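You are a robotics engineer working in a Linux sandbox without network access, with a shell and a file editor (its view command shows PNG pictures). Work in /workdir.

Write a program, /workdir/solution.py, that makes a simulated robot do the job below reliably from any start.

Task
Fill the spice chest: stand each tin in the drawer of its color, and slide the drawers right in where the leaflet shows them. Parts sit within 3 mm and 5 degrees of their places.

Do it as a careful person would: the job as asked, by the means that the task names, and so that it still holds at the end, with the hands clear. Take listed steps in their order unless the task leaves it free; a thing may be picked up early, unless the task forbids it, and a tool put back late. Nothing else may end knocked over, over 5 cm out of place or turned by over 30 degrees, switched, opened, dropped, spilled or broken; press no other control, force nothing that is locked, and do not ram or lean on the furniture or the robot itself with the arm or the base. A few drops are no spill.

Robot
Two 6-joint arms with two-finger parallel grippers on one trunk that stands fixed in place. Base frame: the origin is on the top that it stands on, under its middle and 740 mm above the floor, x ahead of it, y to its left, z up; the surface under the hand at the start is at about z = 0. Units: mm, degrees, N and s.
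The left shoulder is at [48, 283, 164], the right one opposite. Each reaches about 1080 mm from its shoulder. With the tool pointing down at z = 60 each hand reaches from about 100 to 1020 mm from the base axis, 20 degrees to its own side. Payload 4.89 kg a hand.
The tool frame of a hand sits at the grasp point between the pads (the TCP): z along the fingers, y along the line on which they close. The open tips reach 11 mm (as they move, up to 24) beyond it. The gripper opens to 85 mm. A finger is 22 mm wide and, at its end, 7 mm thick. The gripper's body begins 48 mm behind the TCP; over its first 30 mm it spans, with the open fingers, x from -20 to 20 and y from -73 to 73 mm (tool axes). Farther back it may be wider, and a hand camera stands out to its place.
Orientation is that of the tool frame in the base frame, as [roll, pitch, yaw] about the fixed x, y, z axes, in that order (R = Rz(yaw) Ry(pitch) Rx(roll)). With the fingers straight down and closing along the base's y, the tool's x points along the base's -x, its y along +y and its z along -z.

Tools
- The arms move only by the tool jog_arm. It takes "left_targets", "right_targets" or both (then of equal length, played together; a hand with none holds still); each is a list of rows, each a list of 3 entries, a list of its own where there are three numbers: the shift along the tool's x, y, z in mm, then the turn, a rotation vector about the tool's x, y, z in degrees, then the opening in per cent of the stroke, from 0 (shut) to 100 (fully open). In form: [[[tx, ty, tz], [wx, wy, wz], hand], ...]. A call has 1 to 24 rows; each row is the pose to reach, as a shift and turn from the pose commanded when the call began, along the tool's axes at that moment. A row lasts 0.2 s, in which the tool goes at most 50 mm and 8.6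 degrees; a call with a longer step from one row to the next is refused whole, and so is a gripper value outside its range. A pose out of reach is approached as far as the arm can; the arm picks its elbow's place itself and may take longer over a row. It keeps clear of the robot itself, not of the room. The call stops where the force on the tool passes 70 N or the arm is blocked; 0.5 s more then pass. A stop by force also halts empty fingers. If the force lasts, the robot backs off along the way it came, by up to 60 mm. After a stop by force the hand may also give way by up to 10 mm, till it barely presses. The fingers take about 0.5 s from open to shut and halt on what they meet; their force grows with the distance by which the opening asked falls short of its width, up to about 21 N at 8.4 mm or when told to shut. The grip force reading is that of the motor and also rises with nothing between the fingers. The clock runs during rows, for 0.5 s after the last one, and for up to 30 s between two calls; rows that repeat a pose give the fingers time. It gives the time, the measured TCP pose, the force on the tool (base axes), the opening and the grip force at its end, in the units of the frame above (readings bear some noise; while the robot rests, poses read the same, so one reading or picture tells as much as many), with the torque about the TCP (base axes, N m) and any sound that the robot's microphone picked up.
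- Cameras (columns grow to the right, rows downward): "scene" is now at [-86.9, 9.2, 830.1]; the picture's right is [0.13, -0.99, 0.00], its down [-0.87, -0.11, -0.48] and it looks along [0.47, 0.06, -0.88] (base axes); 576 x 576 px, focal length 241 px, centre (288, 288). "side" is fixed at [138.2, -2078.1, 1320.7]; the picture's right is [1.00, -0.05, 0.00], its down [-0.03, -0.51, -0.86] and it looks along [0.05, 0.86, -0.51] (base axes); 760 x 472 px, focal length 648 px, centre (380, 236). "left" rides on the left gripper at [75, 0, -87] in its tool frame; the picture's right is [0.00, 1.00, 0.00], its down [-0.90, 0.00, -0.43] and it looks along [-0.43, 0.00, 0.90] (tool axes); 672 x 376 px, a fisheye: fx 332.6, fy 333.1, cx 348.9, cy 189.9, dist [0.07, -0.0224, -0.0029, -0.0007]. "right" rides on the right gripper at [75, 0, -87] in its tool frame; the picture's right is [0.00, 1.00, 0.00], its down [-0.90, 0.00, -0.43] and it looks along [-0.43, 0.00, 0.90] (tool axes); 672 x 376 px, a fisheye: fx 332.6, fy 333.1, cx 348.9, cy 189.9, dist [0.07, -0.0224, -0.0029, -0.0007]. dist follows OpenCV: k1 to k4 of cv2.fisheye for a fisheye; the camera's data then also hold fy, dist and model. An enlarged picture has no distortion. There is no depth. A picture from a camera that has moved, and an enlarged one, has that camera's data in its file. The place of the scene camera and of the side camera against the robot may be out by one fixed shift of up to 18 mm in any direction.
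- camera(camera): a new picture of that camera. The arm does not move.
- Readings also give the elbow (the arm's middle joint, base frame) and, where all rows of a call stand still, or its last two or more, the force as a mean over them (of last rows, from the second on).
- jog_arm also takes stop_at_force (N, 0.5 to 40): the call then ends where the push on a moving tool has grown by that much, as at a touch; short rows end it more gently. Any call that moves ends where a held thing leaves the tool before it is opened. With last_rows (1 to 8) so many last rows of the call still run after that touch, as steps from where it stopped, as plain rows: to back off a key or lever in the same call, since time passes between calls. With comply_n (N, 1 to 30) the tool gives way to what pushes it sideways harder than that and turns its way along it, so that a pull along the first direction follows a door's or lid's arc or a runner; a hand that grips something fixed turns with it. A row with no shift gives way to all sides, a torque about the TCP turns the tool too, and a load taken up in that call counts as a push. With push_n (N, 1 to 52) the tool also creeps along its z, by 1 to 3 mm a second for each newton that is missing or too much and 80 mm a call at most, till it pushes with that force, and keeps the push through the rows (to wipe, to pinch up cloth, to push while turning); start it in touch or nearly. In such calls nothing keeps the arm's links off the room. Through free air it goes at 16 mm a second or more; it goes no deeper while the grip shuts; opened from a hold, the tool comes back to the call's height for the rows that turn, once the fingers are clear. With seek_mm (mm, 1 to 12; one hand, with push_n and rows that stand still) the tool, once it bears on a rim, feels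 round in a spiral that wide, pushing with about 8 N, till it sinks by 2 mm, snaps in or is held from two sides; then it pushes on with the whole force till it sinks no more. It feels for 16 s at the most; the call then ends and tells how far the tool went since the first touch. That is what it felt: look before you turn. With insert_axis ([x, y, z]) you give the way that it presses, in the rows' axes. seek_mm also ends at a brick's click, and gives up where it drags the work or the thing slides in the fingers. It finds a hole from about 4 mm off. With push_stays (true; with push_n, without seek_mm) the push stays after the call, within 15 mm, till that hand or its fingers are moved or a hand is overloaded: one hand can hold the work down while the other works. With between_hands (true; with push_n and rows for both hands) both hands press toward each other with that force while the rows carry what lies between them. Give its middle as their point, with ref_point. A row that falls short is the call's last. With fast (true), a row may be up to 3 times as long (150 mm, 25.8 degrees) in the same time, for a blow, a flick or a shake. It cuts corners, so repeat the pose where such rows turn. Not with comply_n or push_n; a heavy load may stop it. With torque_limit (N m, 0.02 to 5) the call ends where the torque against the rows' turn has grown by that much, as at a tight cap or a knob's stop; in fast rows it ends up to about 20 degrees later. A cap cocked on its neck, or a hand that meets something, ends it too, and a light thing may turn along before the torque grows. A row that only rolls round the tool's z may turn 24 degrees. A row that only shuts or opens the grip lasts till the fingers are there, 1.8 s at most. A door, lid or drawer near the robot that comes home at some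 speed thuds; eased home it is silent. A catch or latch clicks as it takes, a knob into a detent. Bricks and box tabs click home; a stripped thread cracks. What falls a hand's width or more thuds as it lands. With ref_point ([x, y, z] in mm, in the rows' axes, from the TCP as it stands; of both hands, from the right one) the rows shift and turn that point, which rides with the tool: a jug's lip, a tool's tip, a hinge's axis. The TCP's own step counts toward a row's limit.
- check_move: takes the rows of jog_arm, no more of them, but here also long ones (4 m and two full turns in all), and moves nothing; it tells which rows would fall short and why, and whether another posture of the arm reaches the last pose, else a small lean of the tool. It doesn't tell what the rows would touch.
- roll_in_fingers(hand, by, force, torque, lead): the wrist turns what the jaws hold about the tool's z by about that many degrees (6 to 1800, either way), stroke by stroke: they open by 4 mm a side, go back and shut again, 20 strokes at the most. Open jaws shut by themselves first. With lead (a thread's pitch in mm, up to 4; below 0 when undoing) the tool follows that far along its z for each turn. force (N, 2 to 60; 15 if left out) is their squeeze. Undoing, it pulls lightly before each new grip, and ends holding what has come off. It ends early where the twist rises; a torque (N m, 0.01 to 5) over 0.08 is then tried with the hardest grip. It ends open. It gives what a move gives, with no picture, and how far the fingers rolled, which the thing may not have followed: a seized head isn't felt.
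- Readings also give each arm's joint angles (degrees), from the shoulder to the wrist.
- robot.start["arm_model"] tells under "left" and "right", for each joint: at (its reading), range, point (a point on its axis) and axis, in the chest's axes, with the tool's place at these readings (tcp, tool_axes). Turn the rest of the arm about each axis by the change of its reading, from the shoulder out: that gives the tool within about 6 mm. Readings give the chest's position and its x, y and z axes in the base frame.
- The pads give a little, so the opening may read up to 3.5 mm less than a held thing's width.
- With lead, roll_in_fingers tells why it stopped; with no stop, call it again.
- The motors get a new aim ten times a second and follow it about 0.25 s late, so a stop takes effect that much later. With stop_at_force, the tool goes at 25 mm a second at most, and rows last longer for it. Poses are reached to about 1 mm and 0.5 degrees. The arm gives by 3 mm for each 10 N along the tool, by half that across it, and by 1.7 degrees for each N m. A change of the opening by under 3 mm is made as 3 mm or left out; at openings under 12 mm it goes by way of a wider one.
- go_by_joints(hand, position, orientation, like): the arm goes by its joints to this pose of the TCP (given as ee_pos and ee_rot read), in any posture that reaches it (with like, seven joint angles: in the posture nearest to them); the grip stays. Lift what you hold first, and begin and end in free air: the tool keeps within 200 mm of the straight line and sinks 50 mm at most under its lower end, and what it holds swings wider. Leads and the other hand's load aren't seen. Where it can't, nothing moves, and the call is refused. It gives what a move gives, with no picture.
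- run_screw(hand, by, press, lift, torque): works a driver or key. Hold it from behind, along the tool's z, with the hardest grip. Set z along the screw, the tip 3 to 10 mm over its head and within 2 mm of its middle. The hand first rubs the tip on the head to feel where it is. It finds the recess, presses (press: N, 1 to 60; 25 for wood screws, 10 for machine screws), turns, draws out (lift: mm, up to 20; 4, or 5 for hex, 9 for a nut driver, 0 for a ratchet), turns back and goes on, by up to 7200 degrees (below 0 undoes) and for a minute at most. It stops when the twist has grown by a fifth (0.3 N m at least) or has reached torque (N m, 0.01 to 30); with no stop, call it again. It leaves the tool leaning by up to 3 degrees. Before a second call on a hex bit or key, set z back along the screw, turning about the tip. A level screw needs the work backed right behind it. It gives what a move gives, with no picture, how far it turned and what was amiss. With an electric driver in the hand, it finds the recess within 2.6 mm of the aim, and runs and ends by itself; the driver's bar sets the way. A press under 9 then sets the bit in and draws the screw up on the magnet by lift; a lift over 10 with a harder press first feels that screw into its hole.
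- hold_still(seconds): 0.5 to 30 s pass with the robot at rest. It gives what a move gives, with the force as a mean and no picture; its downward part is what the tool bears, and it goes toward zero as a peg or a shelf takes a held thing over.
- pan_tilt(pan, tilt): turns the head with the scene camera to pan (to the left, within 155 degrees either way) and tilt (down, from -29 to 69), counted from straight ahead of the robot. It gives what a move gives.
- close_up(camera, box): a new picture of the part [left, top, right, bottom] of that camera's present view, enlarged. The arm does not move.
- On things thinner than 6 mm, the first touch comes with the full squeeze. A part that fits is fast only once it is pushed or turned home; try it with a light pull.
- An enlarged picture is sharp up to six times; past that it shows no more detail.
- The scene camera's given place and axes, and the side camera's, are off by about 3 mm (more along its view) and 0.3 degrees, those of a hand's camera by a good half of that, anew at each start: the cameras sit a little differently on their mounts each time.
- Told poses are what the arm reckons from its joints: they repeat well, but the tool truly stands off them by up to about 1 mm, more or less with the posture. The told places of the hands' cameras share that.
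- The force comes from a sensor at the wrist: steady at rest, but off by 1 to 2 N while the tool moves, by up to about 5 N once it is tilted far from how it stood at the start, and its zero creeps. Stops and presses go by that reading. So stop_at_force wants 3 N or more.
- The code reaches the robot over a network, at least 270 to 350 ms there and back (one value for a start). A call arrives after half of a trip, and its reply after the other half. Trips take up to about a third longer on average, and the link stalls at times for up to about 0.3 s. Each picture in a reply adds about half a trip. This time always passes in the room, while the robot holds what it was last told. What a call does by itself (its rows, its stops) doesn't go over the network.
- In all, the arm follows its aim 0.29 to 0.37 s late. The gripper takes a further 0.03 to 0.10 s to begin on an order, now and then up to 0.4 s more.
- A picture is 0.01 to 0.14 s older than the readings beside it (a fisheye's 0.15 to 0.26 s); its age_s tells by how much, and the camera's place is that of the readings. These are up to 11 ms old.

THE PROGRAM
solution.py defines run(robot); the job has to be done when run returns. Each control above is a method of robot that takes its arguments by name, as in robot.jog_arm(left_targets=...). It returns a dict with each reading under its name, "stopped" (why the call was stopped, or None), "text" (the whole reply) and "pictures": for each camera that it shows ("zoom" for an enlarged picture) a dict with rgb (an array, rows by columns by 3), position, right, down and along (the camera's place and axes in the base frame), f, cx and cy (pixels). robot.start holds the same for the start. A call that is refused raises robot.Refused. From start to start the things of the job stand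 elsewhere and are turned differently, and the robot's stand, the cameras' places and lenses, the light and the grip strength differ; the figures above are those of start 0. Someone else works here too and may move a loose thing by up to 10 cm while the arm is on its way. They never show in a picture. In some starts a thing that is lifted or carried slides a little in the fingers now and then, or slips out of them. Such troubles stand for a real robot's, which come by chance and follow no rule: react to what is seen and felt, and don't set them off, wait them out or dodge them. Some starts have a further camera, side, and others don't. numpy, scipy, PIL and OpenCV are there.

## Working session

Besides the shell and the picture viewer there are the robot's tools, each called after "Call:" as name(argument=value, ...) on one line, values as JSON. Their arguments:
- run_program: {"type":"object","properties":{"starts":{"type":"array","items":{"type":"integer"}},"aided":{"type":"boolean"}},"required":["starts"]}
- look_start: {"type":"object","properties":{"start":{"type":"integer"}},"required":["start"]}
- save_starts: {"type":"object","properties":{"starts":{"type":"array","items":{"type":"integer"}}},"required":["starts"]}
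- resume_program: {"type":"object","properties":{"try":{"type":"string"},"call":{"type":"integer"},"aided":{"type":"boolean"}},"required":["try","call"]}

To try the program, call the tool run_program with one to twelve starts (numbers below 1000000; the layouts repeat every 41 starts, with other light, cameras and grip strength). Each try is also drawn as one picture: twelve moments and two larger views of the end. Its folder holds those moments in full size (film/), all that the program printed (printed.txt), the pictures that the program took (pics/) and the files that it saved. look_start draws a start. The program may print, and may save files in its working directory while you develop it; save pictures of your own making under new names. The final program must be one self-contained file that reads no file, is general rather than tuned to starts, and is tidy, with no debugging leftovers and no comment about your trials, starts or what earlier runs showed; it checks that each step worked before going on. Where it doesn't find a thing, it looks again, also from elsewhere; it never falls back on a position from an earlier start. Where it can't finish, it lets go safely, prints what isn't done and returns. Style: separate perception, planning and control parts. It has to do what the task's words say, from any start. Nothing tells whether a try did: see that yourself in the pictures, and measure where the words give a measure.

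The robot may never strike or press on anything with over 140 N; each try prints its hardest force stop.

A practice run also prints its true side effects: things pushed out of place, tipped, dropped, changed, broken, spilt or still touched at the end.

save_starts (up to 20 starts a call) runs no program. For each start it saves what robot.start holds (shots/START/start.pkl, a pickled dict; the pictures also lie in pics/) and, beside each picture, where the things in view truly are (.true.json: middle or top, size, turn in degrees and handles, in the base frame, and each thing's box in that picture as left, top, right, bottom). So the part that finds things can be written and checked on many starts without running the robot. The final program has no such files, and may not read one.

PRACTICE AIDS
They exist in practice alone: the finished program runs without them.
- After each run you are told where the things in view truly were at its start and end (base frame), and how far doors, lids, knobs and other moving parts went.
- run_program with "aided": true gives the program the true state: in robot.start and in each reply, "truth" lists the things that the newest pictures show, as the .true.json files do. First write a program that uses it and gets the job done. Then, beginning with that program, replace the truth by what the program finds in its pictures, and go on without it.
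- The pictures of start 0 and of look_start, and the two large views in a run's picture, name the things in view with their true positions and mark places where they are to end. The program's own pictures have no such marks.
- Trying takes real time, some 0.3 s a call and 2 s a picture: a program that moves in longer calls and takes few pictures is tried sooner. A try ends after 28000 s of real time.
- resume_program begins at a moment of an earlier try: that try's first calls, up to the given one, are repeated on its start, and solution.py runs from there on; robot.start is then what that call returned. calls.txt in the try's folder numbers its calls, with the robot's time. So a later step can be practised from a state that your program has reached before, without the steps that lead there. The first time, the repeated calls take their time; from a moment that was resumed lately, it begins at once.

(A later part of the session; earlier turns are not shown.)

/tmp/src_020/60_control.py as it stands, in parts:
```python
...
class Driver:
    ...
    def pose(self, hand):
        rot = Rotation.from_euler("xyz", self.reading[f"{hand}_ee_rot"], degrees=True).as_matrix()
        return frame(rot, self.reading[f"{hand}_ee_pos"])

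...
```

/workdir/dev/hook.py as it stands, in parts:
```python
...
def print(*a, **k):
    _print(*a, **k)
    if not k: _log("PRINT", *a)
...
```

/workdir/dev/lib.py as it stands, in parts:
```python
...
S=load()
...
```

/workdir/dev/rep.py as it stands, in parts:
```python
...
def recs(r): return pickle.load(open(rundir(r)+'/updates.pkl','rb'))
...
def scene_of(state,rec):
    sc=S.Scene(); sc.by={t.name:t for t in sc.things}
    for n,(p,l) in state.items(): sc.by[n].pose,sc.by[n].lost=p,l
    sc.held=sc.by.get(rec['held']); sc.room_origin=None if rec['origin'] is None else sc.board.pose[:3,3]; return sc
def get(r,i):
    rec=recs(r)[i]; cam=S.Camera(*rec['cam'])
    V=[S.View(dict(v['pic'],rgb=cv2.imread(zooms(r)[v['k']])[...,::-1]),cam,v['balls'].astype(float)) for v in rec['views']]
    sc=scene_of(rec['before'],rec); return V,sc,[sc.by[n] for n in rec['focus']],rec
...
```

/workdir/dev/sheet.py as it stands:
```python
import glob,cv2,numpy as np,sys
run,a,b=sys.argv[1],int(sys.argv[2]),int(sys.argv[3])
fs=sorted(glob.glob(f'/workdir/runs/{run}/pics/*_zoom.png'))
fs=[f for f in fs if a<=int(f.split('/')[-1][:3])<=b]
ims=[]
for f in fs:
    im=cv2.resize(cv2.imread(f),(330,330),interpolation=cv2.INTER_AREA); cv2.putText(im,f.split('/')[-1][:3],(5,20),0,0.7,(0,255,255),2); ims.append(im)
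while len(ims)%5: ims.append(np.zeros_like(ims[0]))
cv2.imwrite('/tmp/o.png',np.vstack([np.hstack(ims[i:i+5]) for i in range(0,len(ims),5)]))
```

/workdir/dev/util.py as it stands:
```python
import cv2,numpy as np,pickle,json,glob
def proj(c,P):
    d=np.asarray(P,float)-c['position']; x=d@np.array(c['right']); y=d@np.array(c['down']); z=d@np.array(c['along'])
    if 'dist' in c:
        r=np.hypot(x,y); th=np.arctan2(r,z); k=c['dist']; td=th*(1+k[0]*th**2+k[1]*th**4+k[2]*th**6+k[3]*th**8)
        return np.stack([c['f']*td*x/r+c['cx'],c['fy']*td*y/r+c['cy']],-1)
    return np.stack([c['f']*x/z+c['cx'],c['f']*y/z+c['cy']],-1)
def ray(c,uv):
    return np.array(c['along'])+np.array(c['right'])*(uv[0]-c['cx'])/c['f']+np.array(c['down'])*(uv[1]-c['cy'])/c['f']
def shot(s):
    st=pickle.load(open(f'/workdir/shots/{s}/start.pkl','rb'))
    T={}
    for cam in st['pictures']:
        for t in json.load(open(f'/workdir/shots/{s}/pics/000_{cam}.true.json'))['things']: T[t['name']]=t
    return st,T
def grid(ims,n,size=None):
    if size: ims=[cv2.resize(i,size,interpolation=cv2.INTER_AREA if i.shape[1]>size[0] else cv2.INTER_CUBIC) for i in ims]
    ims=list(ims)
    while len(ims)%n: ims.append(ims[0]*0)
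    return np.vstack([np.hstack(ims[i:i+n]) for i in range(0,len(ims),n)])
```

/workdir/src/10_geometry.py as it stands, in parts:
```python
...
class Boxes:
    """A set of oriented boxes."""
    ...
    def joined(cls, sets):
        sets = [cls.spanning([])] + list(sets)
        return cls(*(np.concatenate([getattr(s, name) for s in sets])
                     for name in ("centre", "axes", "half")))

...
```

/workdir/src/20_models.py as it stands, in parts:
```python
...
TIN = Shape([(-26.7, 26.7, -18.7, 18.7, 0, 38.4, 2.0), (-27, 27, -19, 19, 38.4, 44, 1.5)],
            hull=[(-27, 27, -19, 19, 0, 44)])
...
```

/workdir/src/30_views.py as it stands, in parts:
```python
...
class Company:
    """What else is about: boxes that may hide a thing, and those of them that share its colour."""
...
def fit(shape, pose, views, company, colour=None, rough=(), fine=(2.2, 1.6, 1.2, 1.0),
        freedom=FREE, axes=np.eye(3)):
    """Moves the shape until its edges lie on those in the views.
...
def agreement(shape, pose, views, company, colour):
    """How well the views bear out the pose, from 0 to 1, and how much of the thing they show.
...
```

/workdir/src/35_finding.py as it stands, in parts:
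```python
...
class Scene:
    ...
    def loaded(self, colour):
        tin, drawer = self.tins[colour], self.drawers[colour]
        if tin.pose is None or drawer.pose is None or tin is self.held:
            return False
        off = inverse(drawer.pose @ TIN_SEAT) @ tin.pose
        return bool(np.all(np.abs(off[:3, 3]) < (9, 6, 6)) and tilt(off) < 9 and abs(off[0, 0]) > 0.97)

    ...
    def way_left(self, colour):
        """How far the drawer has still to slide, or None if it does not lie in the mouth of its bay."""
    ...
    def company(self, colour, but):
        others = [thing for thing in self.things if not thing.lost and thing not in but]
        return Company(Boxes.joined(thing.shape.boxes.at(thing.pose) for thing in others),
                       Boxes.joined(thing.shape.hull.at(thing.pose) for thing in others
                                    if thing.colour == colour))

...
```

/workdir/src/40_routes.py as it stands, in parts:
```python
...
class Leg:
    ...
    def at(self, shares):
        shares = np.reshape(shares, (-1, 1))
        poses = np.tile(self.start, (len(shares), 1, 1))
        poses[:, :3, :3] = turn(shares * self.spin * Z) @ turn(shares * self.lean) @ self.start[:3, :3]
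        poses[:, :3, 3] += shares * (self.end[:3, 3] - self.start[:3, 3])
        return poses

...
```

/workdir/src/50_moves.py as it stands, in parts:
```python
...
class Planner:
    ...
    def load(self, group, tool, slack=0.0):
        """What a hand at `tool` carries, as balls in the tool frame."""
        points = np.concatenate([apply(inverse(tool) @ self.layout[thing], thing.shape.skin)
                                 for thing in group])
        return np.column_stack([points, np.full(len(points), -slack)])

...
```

View /tmp/o.png

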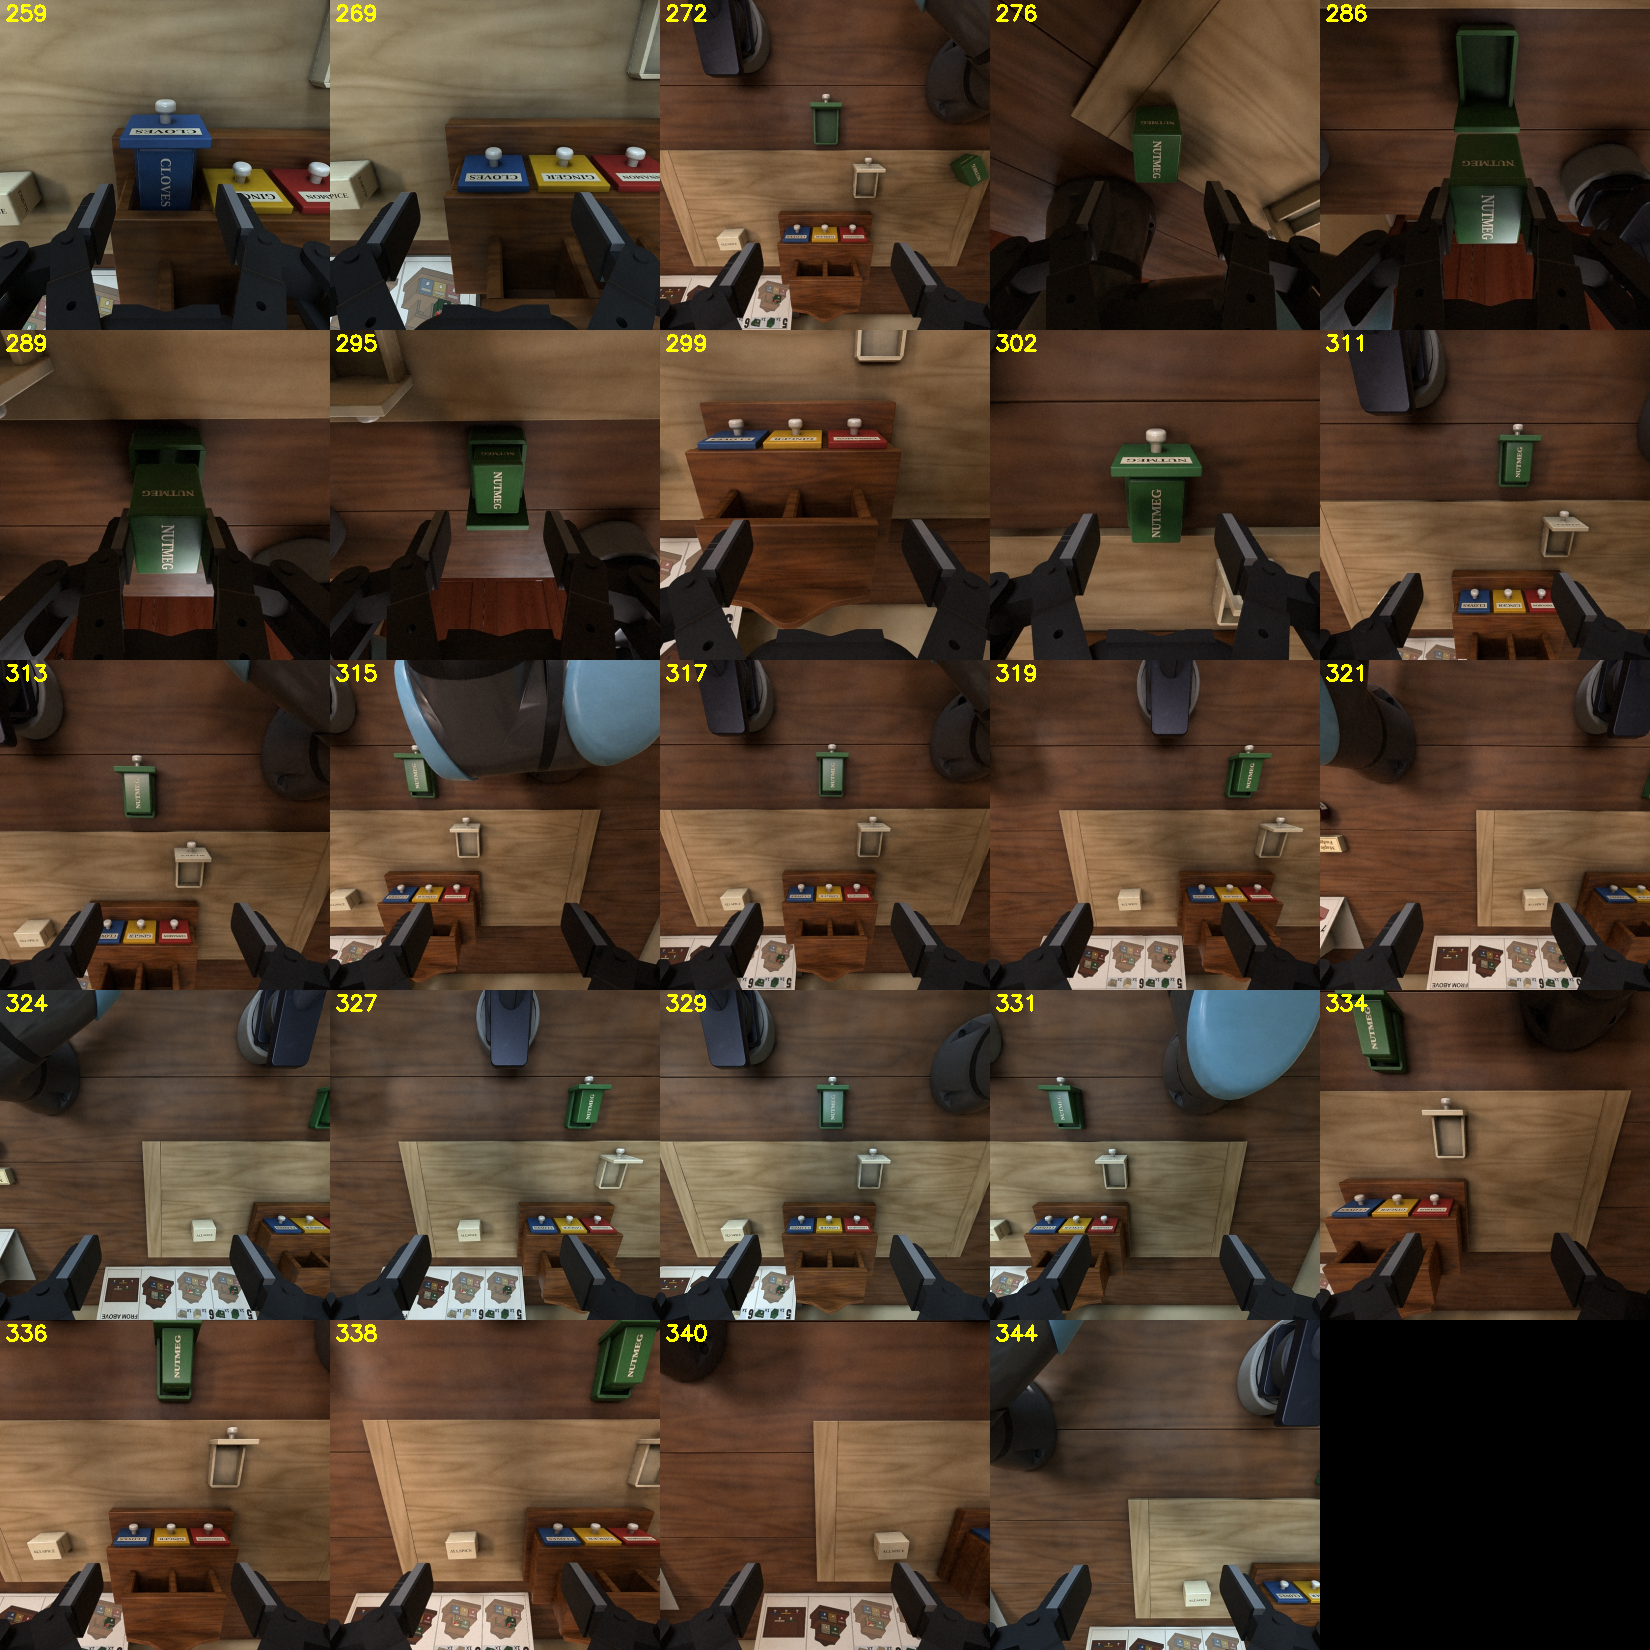

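```bash
cd /workdir && cat > dev/intray.py <<'E'
"evidence for a tin in its tray, held or in the mouth"
import sys; sys.path.insert(0,'/workdir/dev')
from rep import *
out=[]
for r in sys.argv[2:]:
  for d in sorted(glob.glob(f'/workdir/runs/{r}*')):
    for i,rec in enumerate(recs(d)):
        sc=scene_of(rec['after'],rec); V=None
        if sc.room_origin is None: continue
        for c in S.LEAFLET:
            t,dr=sc.tins[c],sc.drawers[c]
            if dr.lost or t is sc.held or not (dr is sc.held or sc.way_left(c) is not None): continue
            if V is None: V=get(d,i)[0]
            co=sc.company(c,but=[t]); seat=t.pose if sc.loaded(c) else dr.pose@S.TIN_SEAT
            if S.agreement(S.TIN,seat,V,co,c)[1]<0.3: continue
            p=S.fit(S.TIN,seat,V,co,freedom=(2,1,.002,.002,.002,1),axes=dr.pose[:3,:3])
            q,s=S.agreement(S.TIN,p,V,co,c)
            co2=sc.company(c,but=[t,dr])
            qe=S.agreement(S.DRAWER,dr.pose,V,co2,c)[0]; qf=S.agreement(S.DRAWER,dr.pose,V,S.Company(S.Boxes.joined([co2.screens,S.TIN.boxes.at(p)]),co2.kin),c)[0]
            out.append((d.split('/')[-1],i,c,sc.loaded(c),dr is sc.held,q,s,qe,qf,t.lost))
pickle.dump(out,open(sys.argv[1],'wb'))
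E
(timeout 560 python dev/intray.py /tmp/ih1.pkl 022 020 & timeout 560 python dev/intray.py /tmp/ih2.pkl 023; wait); python - <<'E'
import pickle,numpy as np
o=pickle.load(open('/tmp/ih1.pkl','rb'))+pickle.load(open('/tmp/ih2.pkl','rb'))
P=[0,1,5,50,95,99,100]
for lab in (False,True):
  for held in (False,True):
    a=np.array([x[5:] for x in o if x[3]==lab and x[4]==held],float)
    if len(a): print('loaded',lab,'held',held,len(a),'lost',a[:,4].sum(),'shown',np.percentile(a[:,1],P).round(2),'q',np.percentile(a[:,0],P).round(2),'score',np.percentile(a[:,0]+2*(a[:,3]-a[:,2]),P).round(2))
E
```

```text
loaded False held True 228 lost 0.0 shown [0.32 0.37 0.49 0.61 0.75 0.87 0.93] q [0.23 0.27 0.29 0.4  0.58 0.66 0.7 ] score [0.05 0.11 0.29 0.44 0.65 0.73 0.74]
loaded True held False 147 lost 0.0 shown [0.43 0.43 0.46 0.55 0.64 0.75 0.78] q [0.61 0.69 0.72 0.81 0.89 0.94 0.94] score [1.   1.03 1.07 1.22 1.33 1.37 1.39]
loaded True held True 306 lost 0.0 shown [0.47 0.49 0.52 0.64 0.67 0.68 0.68] q [0.35 0.55 0.65 0.82 0.94 0.96 0.97] score [0.88 1.12 1.26 1.42 1.54 1.58 1.61]
```

```bash
cd /workdir && python - <<'E'
import pickle,numpy as np
o=pickle.load(open('/tmp/it1.pkl','rb'))+pickle.load(open('/tmp/it2.pkl','rb'))
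o=[x for x in o if not (x[0]=='022_start6004' and x[1]>70)]
P=[0,1,5,25,50,75,95,99,100]
for lab in (False,True):
  for lo,hi in ((.3,.45),(.45,.6),(.6,.8),(.8,2)):
    a=np.array([x[5:] for x in o if x[3]==lab and lo<x[6]<=hi],float)
    if len(a): print('loaded',lab,lo,hi,len(a),'score',np.percentile(a[:,0]+2*(a[:,3]-a[:,2]),P).round(2))
E
cat dev/ed.py; cat dev/lib.py | head -30; cat dev/first.py
```

```text
loaded False 0.3 0.45 173 score [-1.56 -1.16  0.08  0.24  0.37  0.51  0.66  0.75  0.79]
loaded False 0.45 0.6 137 score [-1.54  0.02  0.17  0.31  0.43  0.51  0.66  0.77  0.81]
loaded False 0.6 0.8 262 score [-0.95  0.1   0.22  0.44  0.54  0.59  0.68  0.79  0.91]
loaded False 0.8 2 185 score [0.11 0.13 0.22 0.37 0.47 0.59 0.73 0.82 0.85]
loaded True 0.3 0.45 11 score [0.75 0.75 0.76 0.81 0.89 0.94 1.   1.01 1.01]
loaded True 0.45 0.6 13 score [0.66 0.67 0.7  0.79 1.01 1.12 1.17 1.19 1.19]
loaded True 0.6 0.8 235 score [0.71 0.77 1.01 1.13 1.21 1.26 1.34 1.36 1.41]
loaded True 0.8 2 180 score [0.57 0.82 0.96 1.03 1.11 1.21 1.31 1.35 1.38]
def sub(f,a,b):
    f='/workdir/src/'+f if '/' not in f else f
    s=open(f).read(); assert s.count(a)==1,(f,s.count(a),a); open(f,'w').write(s.replace(a,b))
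def between(f,a,b,new):
    f='/workdir/src/'+f if '/' not in f else f
    s=open(f).read(); assert s.count(a)==1,(f,s.count(a),a); i=s.index(a); j=s.index(b,i) if b else len(s); open(f,'w').write(s[:i]+new+s[j:])
import sys,types,glob
import os
sys.path.insert(0,'/workdir/dev')
from util import *
np.set_printoptions(precision=2,suppress=True,linewidth=160)
def load():
    m=types.ModuleType('S'); sys.modules['S']=m
    for f in sorted(glob.glob('/workdir/src/*.py')): exec(compile(open(f).read(),f,'exec'),m.__dict__)
    return m
S=load()
NONE=S.Boxes.spanning([])
def draw(im,view,shape,pose,screens=NONE,col=(0,255,0),k=1):
    p,a,t,o=S.visible_edges(shape,pose,view,screens)
    for u,v,ol in zip(view.project(p-.8*t),view.project(p+.8*t),o):
        cv2.line(im,tuple((((u+.5)*k-.5)*16).astype(int)),tuple((((v+.5)*k-.5)*16).astype(int)),col if ol else (255,255,0),1,cv2.LINE_AA,4)
def canvas(view,k=1,g=.7):
    im=(255*(np.clip(view.light-10,0,255)[...,::-1]/255.)**g*(.6+.4*view.open[...,None])).astype(np.uint8)
    return cv2.resize(im,None,fx=k,fy=k,interpolation=cv2.INTER_CUBIC) if k!=1 else np.ascontiguousarray(im)
def handballs(T,op):
    h=S.hand_balls(min(op,85)).copy(); h[:,:3]=S.apply(T,h[:,:3]); return h
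COL={'cinnamon':'red','ginger':'yellow','cloves':'blue','nutmeg':'green','allspice':'cream'}
SURV=(0,3,7,12,18,20,30,31,34,35,37,40)
def truth_things(T):
    "-> {(kind,colour):(shape,pose,tilt)}; tilted ones only roughly"
    o={}
    for n,t in T.items():
        w=n.split()
        if w[-1]=='tin' and w[0] in COL: k,sh=('tin',COL[w[0]]),S.TIN
        elif w[-1]=='drawer': k,sh=('drawer',w[0]),S.DRAWER
        elif n=='spice chest': k,sh=('chest','wood'),S.CHEST
"first survey of recorded runs, replayed"
import sys; sys.path.insert(0,'/workdir/dev')
from rep import *
for d in sys.argv[1:]:
    d='/workdir/'+d; t0=time.time(); V,sc,f,rec=get(d,0); sc.update(V); recs.cache_clear()
    q=S.agreement(S.CHEST,sc.chest.pose,V,sc.company('wood',[sc.chest]),'wood')[0] if not sc.chest.lost else -1
    qb=S.agreement(S.BOARD,sc.board.pose,V,S.Company(),'board')[0]
    E=[(np.linalg.norm(err(t,rec)[:3]),t.name) for t in sc.parts if not t.lost and err(t,rec) is not None]
    print(d[14:],f"{time.time()-t0:.0f}s board q{qb:.2f}",(sc.board.middle-sc.chest.middle)[:2].round(),f"chest q{q:.2f}",err(sc.chest,rec)[[0,1,3]].round(1),'worst %.1f %s'%max(E),[t.name for t in sc.parts if t.lost],flush=True)
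```

```bash
cd /workdir && python dev/sheet.py 024_start6030 130 215; awk '{d=$2-p; p=$2; if($1>=140&&$1<=215) printf "%s:%s(%.1f) ",$1,substr($4,1,3),d}' runs/024_start6030/calls.txt; ls runs/024_start6030/film
```

```text
140:clo(0.3) 141:jog(3.4) 142:jog(1.6) 143:jog(3.8) 144:jog(1.9) 145:clo(0.3) 146:jog(3.8) 147:clo(0.3) 148:jog(1.8) 149:jog(3.2) 150:clo(0.3) 151:jog(1.4) 152:jog(2.1) 153:jog(2.8) 154:jog(2.0) 155:clo(0.3) 156:jog(1.9) 157:jog(3.1) 158:clo(0.3) 159:jog(1.5) 160:jog(2.2) 161:jog(2.8) 162:jog(2.9) 163:clo(0.3) 164:jog(1.9) 165:jog(3.8) 166:jog(2.6) 167:jog(3.3) 168:clo(0.3) 169:jog(2.0) 170:jog(3.8) 171:jog(2.7) 172:jog(4.3) 173:clo(0.2) 174:jog(2.2) 175:jog(3.1) 176:clo(0.4) 177:jog(1.4) 178:jog(2.6) 179:jog(1.6) 180:jog(3.8) 181:clo(0.3) 182:jog(31.9) 183:jog(1.6) 184:jog(32.8) 185:clo(0.3) 186:jog(1.9) 187:jog(4.4) 188:jog(1.5) 189:jog(4.1) 190:jog(17.1) 191:clo(0.4) 192:jog(3.0) 193:jog(3.1) 194:clo(0.3) 195:jog(1.5) 196:jog(3.7) 197:jog(2.0) 198:jog(3.8) 199:clo(0.3) 200:jog(2.1) 201:jog(7.9) 202:clo(0.3) 203:jog(2.0) 204:jog(8.3) 205:clo(0.3) 206:jog(1.7) 207:jog(4.4) 208:jog(1.5) 209:jog(4.0) 210:jog(7.6) 211:clo(0.3) 212:jog(2.0) 213:jog(3.2) 214:clo(0.5) 215:jog(1.4) 00_0s.png
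01_45s.png
02_76s.png
03_116s.png
04_167s.png
05_212s.png
06_300s.png
07_374s.png
08_557s.png
09_777s.png
10_866s.png
11_997s.png
```

View /tmp/o.png

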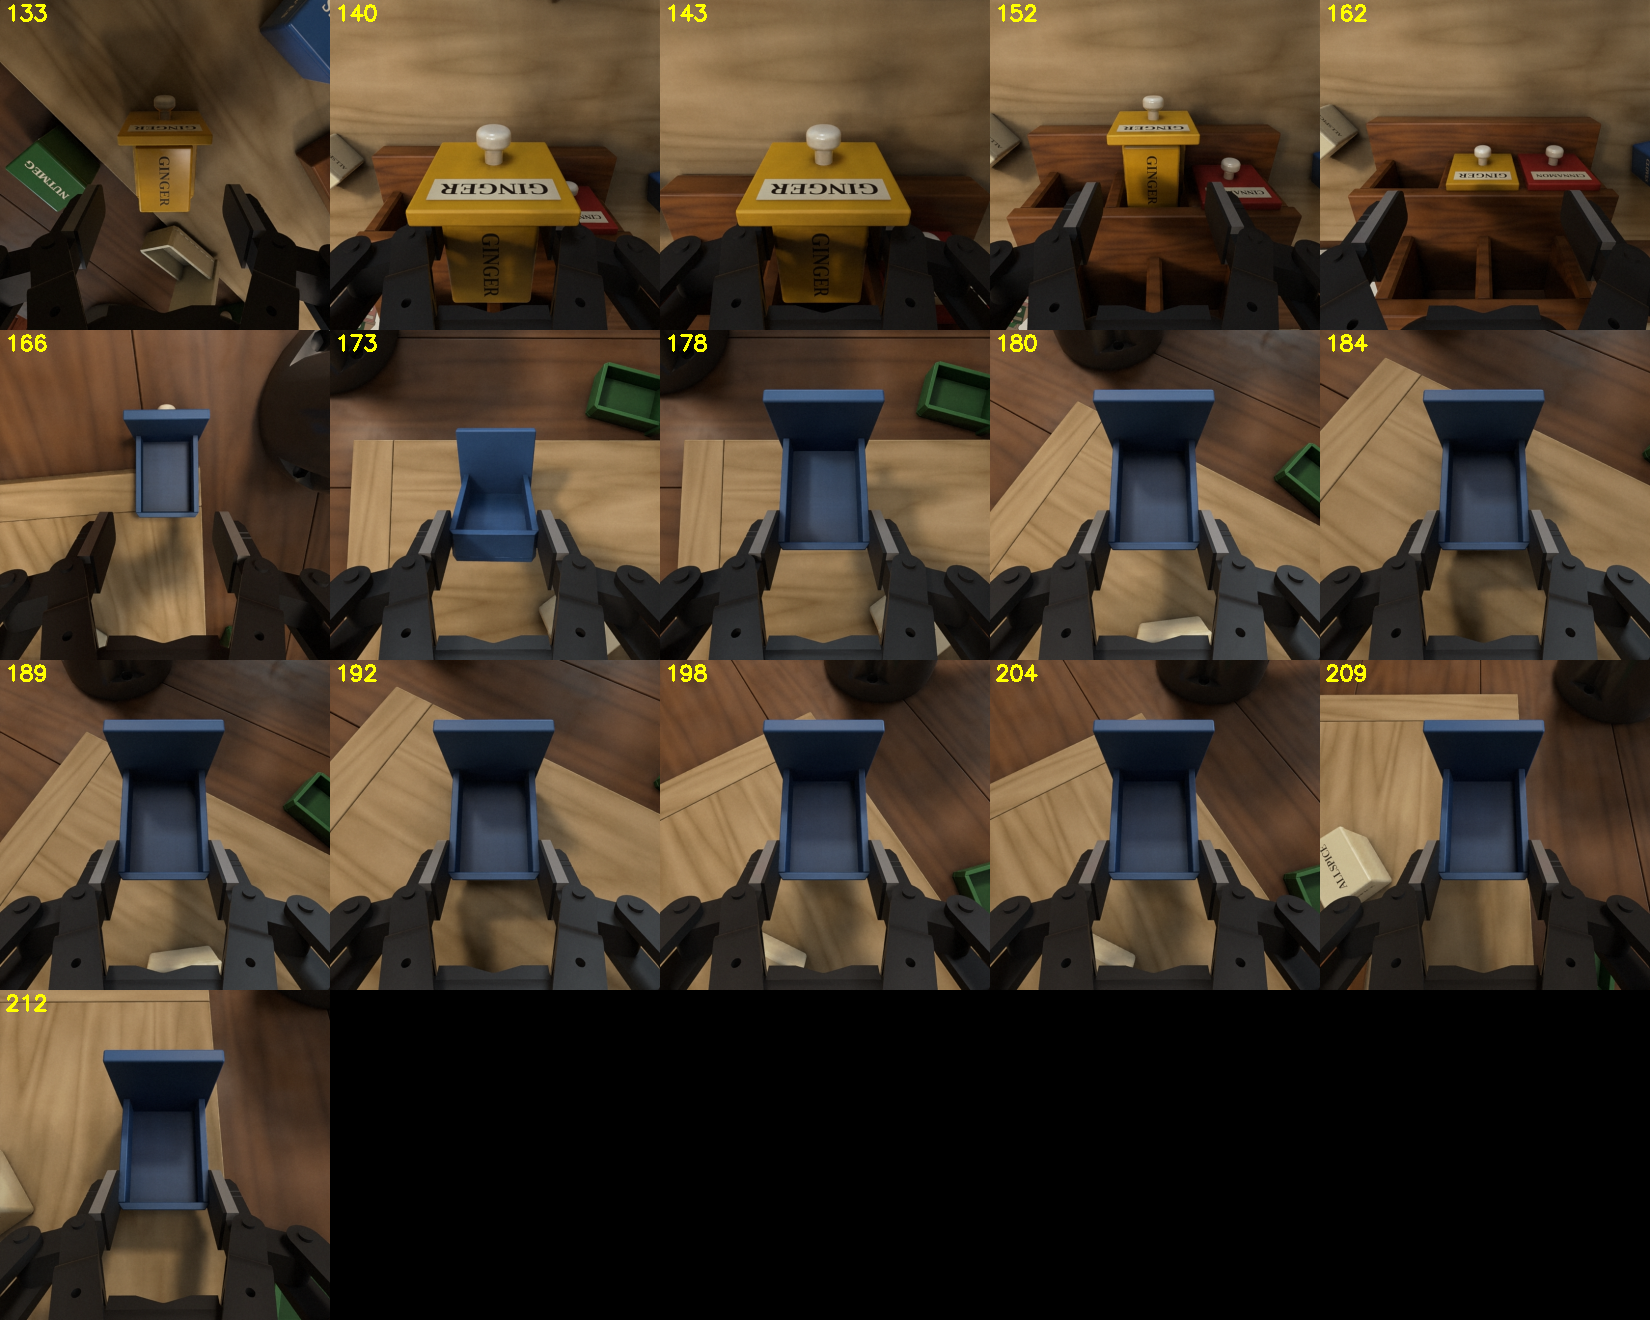

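```bash
cd /workdir && sed -n 110,230p src/20_models.py; cat src/40_routes.py src/60_control.py
```

```text
PADS = Shape([(-x, x, side * y0, side * y1, z0, z1, 0.1) for side in (-1, 1)
              for x, y0, y1, z0, z1 in ((11, 42.4, 44, -26.3, 7.5), (11.3, 44, 49, -26.3, 7.1),
                                        (6, 42.4, 49, 7.5, 11))], spacing=1.5)


def tip_reach(opening):
    """How far the fingertips reach beyond the tool point; they swing forward as they close."""
    return np.sqrt(57.15 ** 2 - (opening / 2 - 5) ** 2) - 32.3


def string_of_balls(a, b, radius, count):
    """Balls (x, y, z, radius) in a row from a to b; a and b may be arrays of points."""
    centres = np.moveaxis(np.linspace(a, b, count), 0, -2)
    return np.concatenate([centres, np.full(centres.shape[:-1] + (1,), radius)], -1)


def balls_at(poses, balls):
    """Balls that are given in a frame, for each of some poses of that frame."""
    placed = np.tile(balls, (len(poses), 1, 1))
    placed[..., :3] = balls[:, :3] @ poses[:, :3, :3].transpose(0, 2, 1) + poses[:, None, :3, 3]
    return placed


@functools.cache
def hand_balls(opening):
    """The gripper with its camera as balls in the tool frame."""
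    y, tip = opening / 2, tip_reach(opening)
    crank = (49 + 0.12 * opening, -63 - 0.28 * opening)
    finger = [string_of_balls((x, y + 3.3, tip - 3), (x, y + 3.3, tip - 35), 3.4, 7)
              for x in (-8, 0, 8)]
    for side in (-1, 1):
        finger += [string_of_balls((5 * side, y + 9.5, tip - 10), (5 * side, y + 9.5, tip - 40), 3.6, 5),
                   string_of_balls((6 * side, y + 10, tip - 47), (6 * side, y + 24, tip - 51), 8.5, 2),
                   string_of_balls((6 * side, y + 25, tip - 60), (6 * side, crank[0] + 4, crank[1]), 8.5, 3),
                   string_of_balls((13 * side, y + 7.5, tip - 44.5), (13 * side, 13, -77), 6.7, 7)]
    finger = np.concatenate(finger)
    rim = [(26 * np.cos(a), 26 * np.sin(a), -114, 13) for a in np.arange(8) * np.pi / 4]
    return np.concatenate([
        finger, finger * (1, -1, 1, 1), rim,
        string_of_balls((0, -14, -68), (0, 14, -68), 20, 2),
        string_of_balls((0, -24, -88), (0, 24, -88), 20, 3),
        string_of_balls((0, 0, -138), (0, 0, -213), 41, 4),
        string_of_balls((-43, -9, -94), (-43, 9, -94), 14, 2),
        string_of_balls((-43, -9, -112), (-43, 9, -112), 14, 2),
        [(52, 0, -117, 11), (81, 0, -100, 21)]])


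class Arm:
    """Kinematics and bulk of one arm; `side` is 1 for the left one and -1 for the right one."""

    UPPER, FORE, SHOULDER_OFFSET, WRIST_OFFSET, WRIST, TOOL = 425., 392., 138., 134., 100., 242.
    LOW = np.array([-165, -90, 14, -60, 25, -170])
    HIGH = np.array([165, 105, 159, 265, 155, 170])

    def __init__(self, name, side):
        self.name, self.side = name, side
        self.base = np.array([60, 420 * side, 164.0])
        self.column = np.concatenate([
            string_of_balls(self.base - 120 * Z, self.base + 10 * Z, 74, 5),
            [(*self.base[:2], 0, 82)]])

    def _solve(self, poses):
        s, tool_x, tool_z = self.side, poses[:, :3, 0], poses[:, :3, 2]
        centre = poses[:, :3, 3] - self.TOOL * tool_z - self.base
        with np.errstate(invalid="ignore"):
            swing = (np.arctan2(centre[:, 1], centre[:, 0])
                     + s * np.arcsin(self.WRIST_OFFSET / np.hypot(centre[:, 0], centre[:, 1])))
            out = np.stack([np.cos(swing), np.sin(swing), 0 * swing], -1)
            left = np.cross(Z, out)
            link = unit(np.cross(tool_z, left))
            wrist = centre - self.WRIST * link
            u, v = dot(wrist, out), wrist[:, 2]
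            elbow = np.arccos((u * u + v * v - self.UPPER ** 2 - self.FORE ** 2)
                              / (2 * self.UPPER * self.FORE))
        lift = np.arctan2(u, v) - np.arctan2(self.FORE * np.sin(elbow),
                                             self.UPPER + self.FORE * np.cos(elbow))
        joints = np.degrees([-s * swing, lift, elbow,
                             lift + elbow + np.arctan2(link[:, 2], dot(link, out)),
                             np.arccos(np.clip(-s * dot(tool_z, left), -1, 1)),
                             s * np.arctan2(dot(tool_x, np.cross(tool_z, link)), -dot(tool_x, link))])
        knee = self.UPPER * (np.sin(lift)[:, None] * out + np.cos(lift)[:, None] * Z)
        return joints.T, -s * left, self.base + knee, self.base + wrist, self.base + centre

    def joints(self, poses):
        return self._solve(np.reshape(poses, (-1, 4, 4)))[0]

    def reaches(self, poses, spare):
        """Which poses leave each joint `spare` degrees, and a stretched elbow four times as many."""
        joints, low = self.joints(poses), self.LOW + spare * np.array([1, 1, 4, 1, 1, 1])
        return ((joints > low) & (joints < self.HIGH - spare)).all(1)

    def links(self, poses):
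        """Balls for the shoulder with the upper arm, for the forearm and for the wrist."""
        _, inward, knee, wrist, centre = self._solve(np.reshape(poses, (-1, 4, 4)))
        offset = self.SHOULDER_OFFSET * inward
        upper = [string_of_balls(self.base + 0.4 * offset, self.base + 1.05 * offset, 64, 3),
                 string_of_balls(self.base + offset, knee + offset, 53, 10)]
        fore = [string_of_balls(knee + offset, knee, 62, 3),
                string_of_balls(knee, wrist - 0.92 * offset, 46, 9)]
        hand = [string_of_balls(wrist - offset, wrist + 0.1 * offset, 45, 4),
                string_of_balls(wrist, centre, 45, 3)]
        return [np.concatenate(part, 1) for part in (upper, fore, hand)]

    def balls(self, pose, opening):
        """The whole arm in one posture."""
        parts = [balls_at(pose[None], hand_balls(round(opening))), *self.links(pose)]
        return np.concatenate([self.column] + [part[0] for part in parts])


ARMS = {"left": Arm("left", 1), "right": Arm("right", -1)}

# The mast between the arms, with the head camera on top, and its foot.
MAST = np.concatenate([string_of_balls((0, 0, 100), (-170, 0, 780), 24, 22), [(-110, 0, 850, 80)]])
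MAST_FOOT = Boxes.spanning([(-50, 50, -50, 50, 0, 85), (-120, 76, -29, 29, 80, 104)])
MAST_FOOT_BALLS = np.array([(0, 0, 15, 50), (45, 0, 90, 30)])


def pointing_down(x, y, z, yaw=0.0):
    """Tool pose with the fingers straight down; at yaw 0 the camera is on the robot's side."""
    return frame(turn(yaw * Z) @ np.diag([-1.0, 1, -1]), (x, y, z))


# ======================================================================================
# Planning: free room and routes
# ======================================================================================

# The gaps that an arm keeps: to the room, to the rest of the robot, to things that it passes,
# and with its upper arm to the mast.
ROOM_MARGIN, ROBOT_MARGIN, TRANSIT_MARGIN, MAST_MARGIN = 12.0, 26.0, 10.0, 42.0


def surroundings(origin, left_wall=648.0):
    """Room that the arms keep out of, laid out from the middle of the board: the shelf overhead
    with its brackets, the wall on the left, the leaflet behind and the next job on the right."""
    overhead = [(x, 900, -2000, 2000, z, 1500) for x, z in ((22, 675), (72, 633), (132, 590), (202, 500))]
    spans = overhead + [(-2000, 900, left_wall, 2000, 0, 1500), (178, 900, -2000, 2000, 0, 100),
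                        (222, 900, -2000, 2000, 0, 280), (-318, 900, -2000, -590, 0, 72)]
    return Boxes.spanning(spans).at(frame(pos=origin))


def unseen_surroundings(left_arm):
    """The same at its tightest, for as long as the board is not found. Where the left arm is, is free."""
    extent = (left_arm[:, 1] + left_arm[:, 3]).max()
    return surroundings((298, 0, 0), max(648.0, extent + ROOM_MARGIN + TRANSIT_MARGIN))


UNSEEN_WORK = Boxes.spanning([(90, 600, -330, 330, 0, 88), (270, 600, -330, 330, 0, 215)])


class FreeRoom:
    """Tells how much room one arm has among things and furniture, with the other arm standing still.

    `spare` is kept from the ends of the joints' ranges; below 0 it eases the gaps of paths too.
    """

    def __init__(self, arm, things, furniture, other_arm, spare=0.0):
        self.arm, self.things, self.spare = arm, things, spare
        self.fixed = Boxes.joined([furniture.grown(ROOM_MARGIN), MAST_FOOT.grown(6)])
        self.robot = np.concatenate([other_arm, MAST - (0, 0, 0, ROBOT_MARGIN - ROOM_MARGIN)])

    def gaps(self, poses, opening, load=None):
        """Over the poses, the least gap to the things and the least to spare toward all else.

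        Both are minus infinity if a pose is out of reach. `load` holds balls for what the hand
        carries, in the tool frame.
        """
        poses = np.reshape(poses, (-1, 4, 4))
        if not self.arm.reaches(poses, self.spare).all():
            return np.full(2, -np.inf)
        return np.min([(30.0, 30.0)] + [self._gaps(poses[i:i + 6], opening, load)
                                        for i in range(0, len(poses), 6)], 0)

    def clearance(self, poses, opening, load=None):
        return self.gaps(poses, opening, load).min()

    def _gaps(self, poses, opening, load):
        hand = balls_at(poses, hand_balls(round(opening)))
        upper, fore, wrist = self.arm.links(poses)
        own = np.concatenate([upper, fore[:, :-3], np.tile(self.arm.column, (len(poses), 1, 1))], 1)
        gaps = [(np.inf, self._between(np.concatenate([hand, wrist[:, -2:]], 1), own) - ROBOT_MARGIN),
                (np.inf, self._between(upper, MAST[None]) - MAST_MARGIN)]
        for part in (hand, upper, fore, wrist):
            things, fixed, robot = self._round(part.reshape(-1, 4))
            gaps.append((things, min(fixed, robot - ROBOT_MARGIN)))
        if load is not None:
            load = balls_at(poses, load)
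            things, fixed, robot = self._round(load.reshape(-1, 4))
            gaps.append((min(things, robot + 4, self._between(load, own) + 4), fixed))
        return np.min(gaps, 0)

    def _round(self, balls):
        """The gaps from these balls to the things or the top, to the furniture, and to the robot."""
        centres, radii = balls[:, :3], balls[:, 3]
        middle = centres.mean(0)
        extent = (np.linalg.norm(centres - middle, axis=1) + radii).max() + 30 + ROBOT_MARGIN
        things, fixed = (boxes.where(boxes.distances(middle[None])[0] < extent).distance(centres)
                         for boxes in (self.things, self.fixed))
        robot = self.robot[np.linalg.norm(self.robot[:, :3] - middle, axis=1) - self.robot[:, 3] < extent]
        return ((np.minimum(things, centres[:, 2]) - radii).min(), (fixed - radii).min(),
                self._between(balls[None], robot[None]))

    @staticmethod
    def _between(a, b):
        if not b.size:
            return np.inf
        p, q = a[..., :3], b[..., :3]
        squared = dot(p, p)[:, :, None] + dot(q, q)[:, None] - 2 * p @ q.transpose(0, 2, 1)
        return (np.sqrt(np.maximum(squared, 0)) - a[:, :, None, 3] - b[:, None, :, 3]).min()

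    def allows(self, path, opening, load=None):
        """Whether a path of straight legs is free, and does not wind the wrist past its end.

        The path may begin and end in a tight place, but must not be tighter on the way.
        """
        poses = np.concatenate([leg.sampled(8, 4) for leg in path])
        if (not self.arm.reaches(poses, self.spare).all()
                or np.abs(np.diff(self.arm.joints(poses), axis=0)).max() > 40):
            return False
        ends, wanted = poses[[0, -1]], np.array([TRANSIT_MARGIN, 3.0]) + min(self.spare, 0)
        at_ends = np.minimum(self.gaps(ends, opening, load) - 1, wanted)
        midway = np.linalg.norm(poses[:, None, :3, 3] - ends[:, :3, 3], axis=2).min(1) > 35
        return all(np.all(self.gaps(some, opening, load) >= least) for some, least in (
            (poses[::6], at_ends), (poses[midway], (wanted[0], at_ends[1])), (poses[~midway], at_ends)))

    def route(self, start, goal, opening, load=None):
        """A short, low and free path between two poses, or None."""
        if self.clearance(goal, opening, load) < 0:
            return None
        joints = self.arm.joints([start, goal])
        spin = self.arm.side * (np.diff(joints[:, 5]) - np.diff(joints[:, 0]))[0]
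        detours = self._detours(start[:3, 3], goal[:3, 3])
        paths = (Leg.through(start, goal, corners, spin) for corners in detours)
        return next((path for path in paths if self.allows(path, opening, load)), None)

    def _detours(self, a, b):
        """Candidate corner lists from a to b, the cheapest first."""
        side, options = self.arm.side, []
        for level in (0, 130, 165, 200, 250, 310, 380):
            if 0 < level <= min(a[2], b[2]):
                continue
            over_a, over_b = np.maximum(a, (-1e9, -1e9, level)), np.maximum(b, (-1e9, -1e9, level))
            y, z = (over_a + over_b)[1:] / 2
            vias = [[], [(230, y, z)], [(200, a[1], over_a[2]), (200, b[1], over_b[2])],
                    [(310, a[1], min(over_a[2], 320)), (310, b[1], min(over_b[2], 320))],
                    [(230, 120 * side, min(z, 360))], [(330, y, min(z, 300))],
                    [(150, 60 * side, 380)], [(120, 50 * side, 460)], [(300, 250 * side, min(z, 330))]]
            for via in vias:
                corners = np.array([a, over_a, *via, over_b, b], float)
                length = np.linalg.norm(np.diff(corners, axis=0), axis=1).sum()
                options.append((length + 1.5 * max(level, min(a[2], b[2])) + 25 * len(via), corners))
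        return [corners for _, corners in sorted(options, key=lambda option: option[0])]


class Leg:
    """A straight move. The tool spins about the vertical by about `spin` and leans as needed."""

    def __init__(self, start, end, spin=0.0):
        self.start, self.end = start, end
        quaternion = Rotation.from_matrix(end[:3, :3] @ start[:3, :3].T).as_quat()
        twist = 2 * np.degrees(np.arctan2(quaternion[2], quaternion[3]))
        self.spin = twist + 360 * np.round((spin - twist) / 360)
        self.lean = turn_vector(turn(-self.spin * Z) @ end[:3, :3] @ start[:3, :3].T)
        self.length = np.linalg.norm(end[:3, 3] - start[:3, 3])
        self.angle = np.hypot(self.spin, np.linalg.norm(self.lean))

    def at(self, shares):
        shares = np.reshape(shares, (-1, 1))
        poses = np.tile(self.start, (len(shares), 1, 1))
        poses[:, :3, :3] = turn(shares * self.spin * Z) @ turn(shares * self.lean) @ self.start[:3, :3]
        poses[:, :3, 3] += shares * (self.end[:3, 3] - self.start[:3, 3])
        return poses

    def sampled(self, step, angle_step):
        count = int(max(self.length / step, self.angle / angle_step)) + 2
        return self.at(np.linspace(0, 1, count))

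    @classmethod
    def through(cls, start, goal, corners, spin):
        """Legs through the corners; the first and the last one, up and down, do not turn."""
        whole = cls(start, goal, spin)
        lengths = np.linalg.norm(np.diff(corners[1:-1], axis=0), axis=1) + 1e-6
        shares = np.concatenate([[0, 0], np.cumsum(lengths) / lengths.sum(), [1]])
        poses = whole.at(shares)
        poses[:, :3, 3] = corners
        legs = [cls(a, b, share * whole.spin) for a, b, share in zip(poses, poses[1:], np.diff(shares))]
        return [leg for leg in legs if leg.length > 0.5 or leg.angle > 0.5] or [whole]

    @classmethod
    def chain(cls, *poses):
        return [cls(a, b) for a, b in zip(poses, poses[1:])]


# ======================================================================================
# Control
# ======================================================================================

class Trouble(Exception):
    """A step did not go as planned."""


class Driver:
    """Moves the arms, works the grippers and takes the pictures.

    Once an arm has knocked against something, all moves are slow and end at a light touch.
    """

    MAX_ROWS, TURN_STEP, LIGHT_TOUCH = 24, 7.6, 12.0

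    def __init__(self, robot):
        self.robot, self.reading = robot, robot.start
        self.asked = {hand: self.opening(hand) for hand in ARMS}
        self.knocks = 0

    def pose(self, hand):
        rot = Rotation.from_euler("xyz", self.reading[f"{hand}_ee_rot"], degrees=True).as_matrix()
        return frame(rot, self.reading[f"{hand}_ee_pos"])

    def opening(self, hand):
        return float(np.clip(self.reading[f"{hand}_gripper_width"], 0, FULL_OPENING))

    def force(self, hand):
        return np.array(self.reading[f"{hand}_ft_force"])

    def balls(self, hand):
        return ARMS[hand].balls(self.pose(hand), self.opening(hand))

    def _jog(self, hand, poses, **guards):
        """Plays up to 24 poses and tells why the call was stopped, if it was."""
        back, percent = inverse(self.pose(hand)), 100 * self.asked[hand] / FULL_OPENING
        rows = [[step[:3, 3].tolist(), turn_vector(step[:3, :3]).tolist(), float(percent)]
                for step in back @ np.asarray(poses)]
        try:
            self.reading = self.robot.jog_arm(**{f"{hand}_targets": rows}, **guards)
        except self.robot.Refused as refusal:
            return f"the call was refused ({refusal})"
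        return self.reading["stopped"]

    def _rows(self, leg, step):
        """Poses for the rows of one leg, easing in and out."""
        need = max(leg.length / step, leg.angle / self.TURN_STEP, 0.01)
        for count in itertools.count(1):
            from_end = np.minimum(np.arange(count), np.arange(count)[::-1])
            speed = np.minimum(1, 0.35 + 0.4 * from_end)
            if speed.sum() >= need:
                return list(leg.at(np.cumsum(speed) / speed.sum()))

    def follow(self, hand, path, step=44.0, **guards):
        """Goes along the legs with `step` mm a row; tells why it stopped short, if it did."""
        if self.knocks:
            guards.setdefault("stop_at_force", self.LIGHT_TOUCH)
        calls = [[]]
        for leg in path:
            rows = self._rows(leg, step)
            if calls[-1] and len(calls[-1]) + len(rows) > self.MAX_ROWS:
                calls.append([])
            for row in rows:
                if len(calls[-1]) == self.MAX_ROWS:
                    calls.append([])
                calls[-1].append(row)
        for rows in calls:
            stopped = self._jog(hand, rows, **guards)
            distance, angle = apart(self.pose(hand), rows[-1])
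            if stopped or distance > 6 or angle > 3:
                return stopped or "the arm fell short"
        return None

    def move(self, hand, goal, step=44.0, **guards):
        return self.follow(hand, [Leg(self.pose(hand), goal)], step, **guards)

    def set_opening(self, hand, opening):
        opening = float(np.clip(opening, 0, FULL_OPENING))
        if opening != self.asked[hand]:
            self.asked[hand] = opening
            self._jog(hand, [self.pose(hand)] * 2)

    def close_up(self, hand, box):
        return self.robot.close_up(camera=hand, box=[int(v) for v in box])["pictures"]["zoom"]
```

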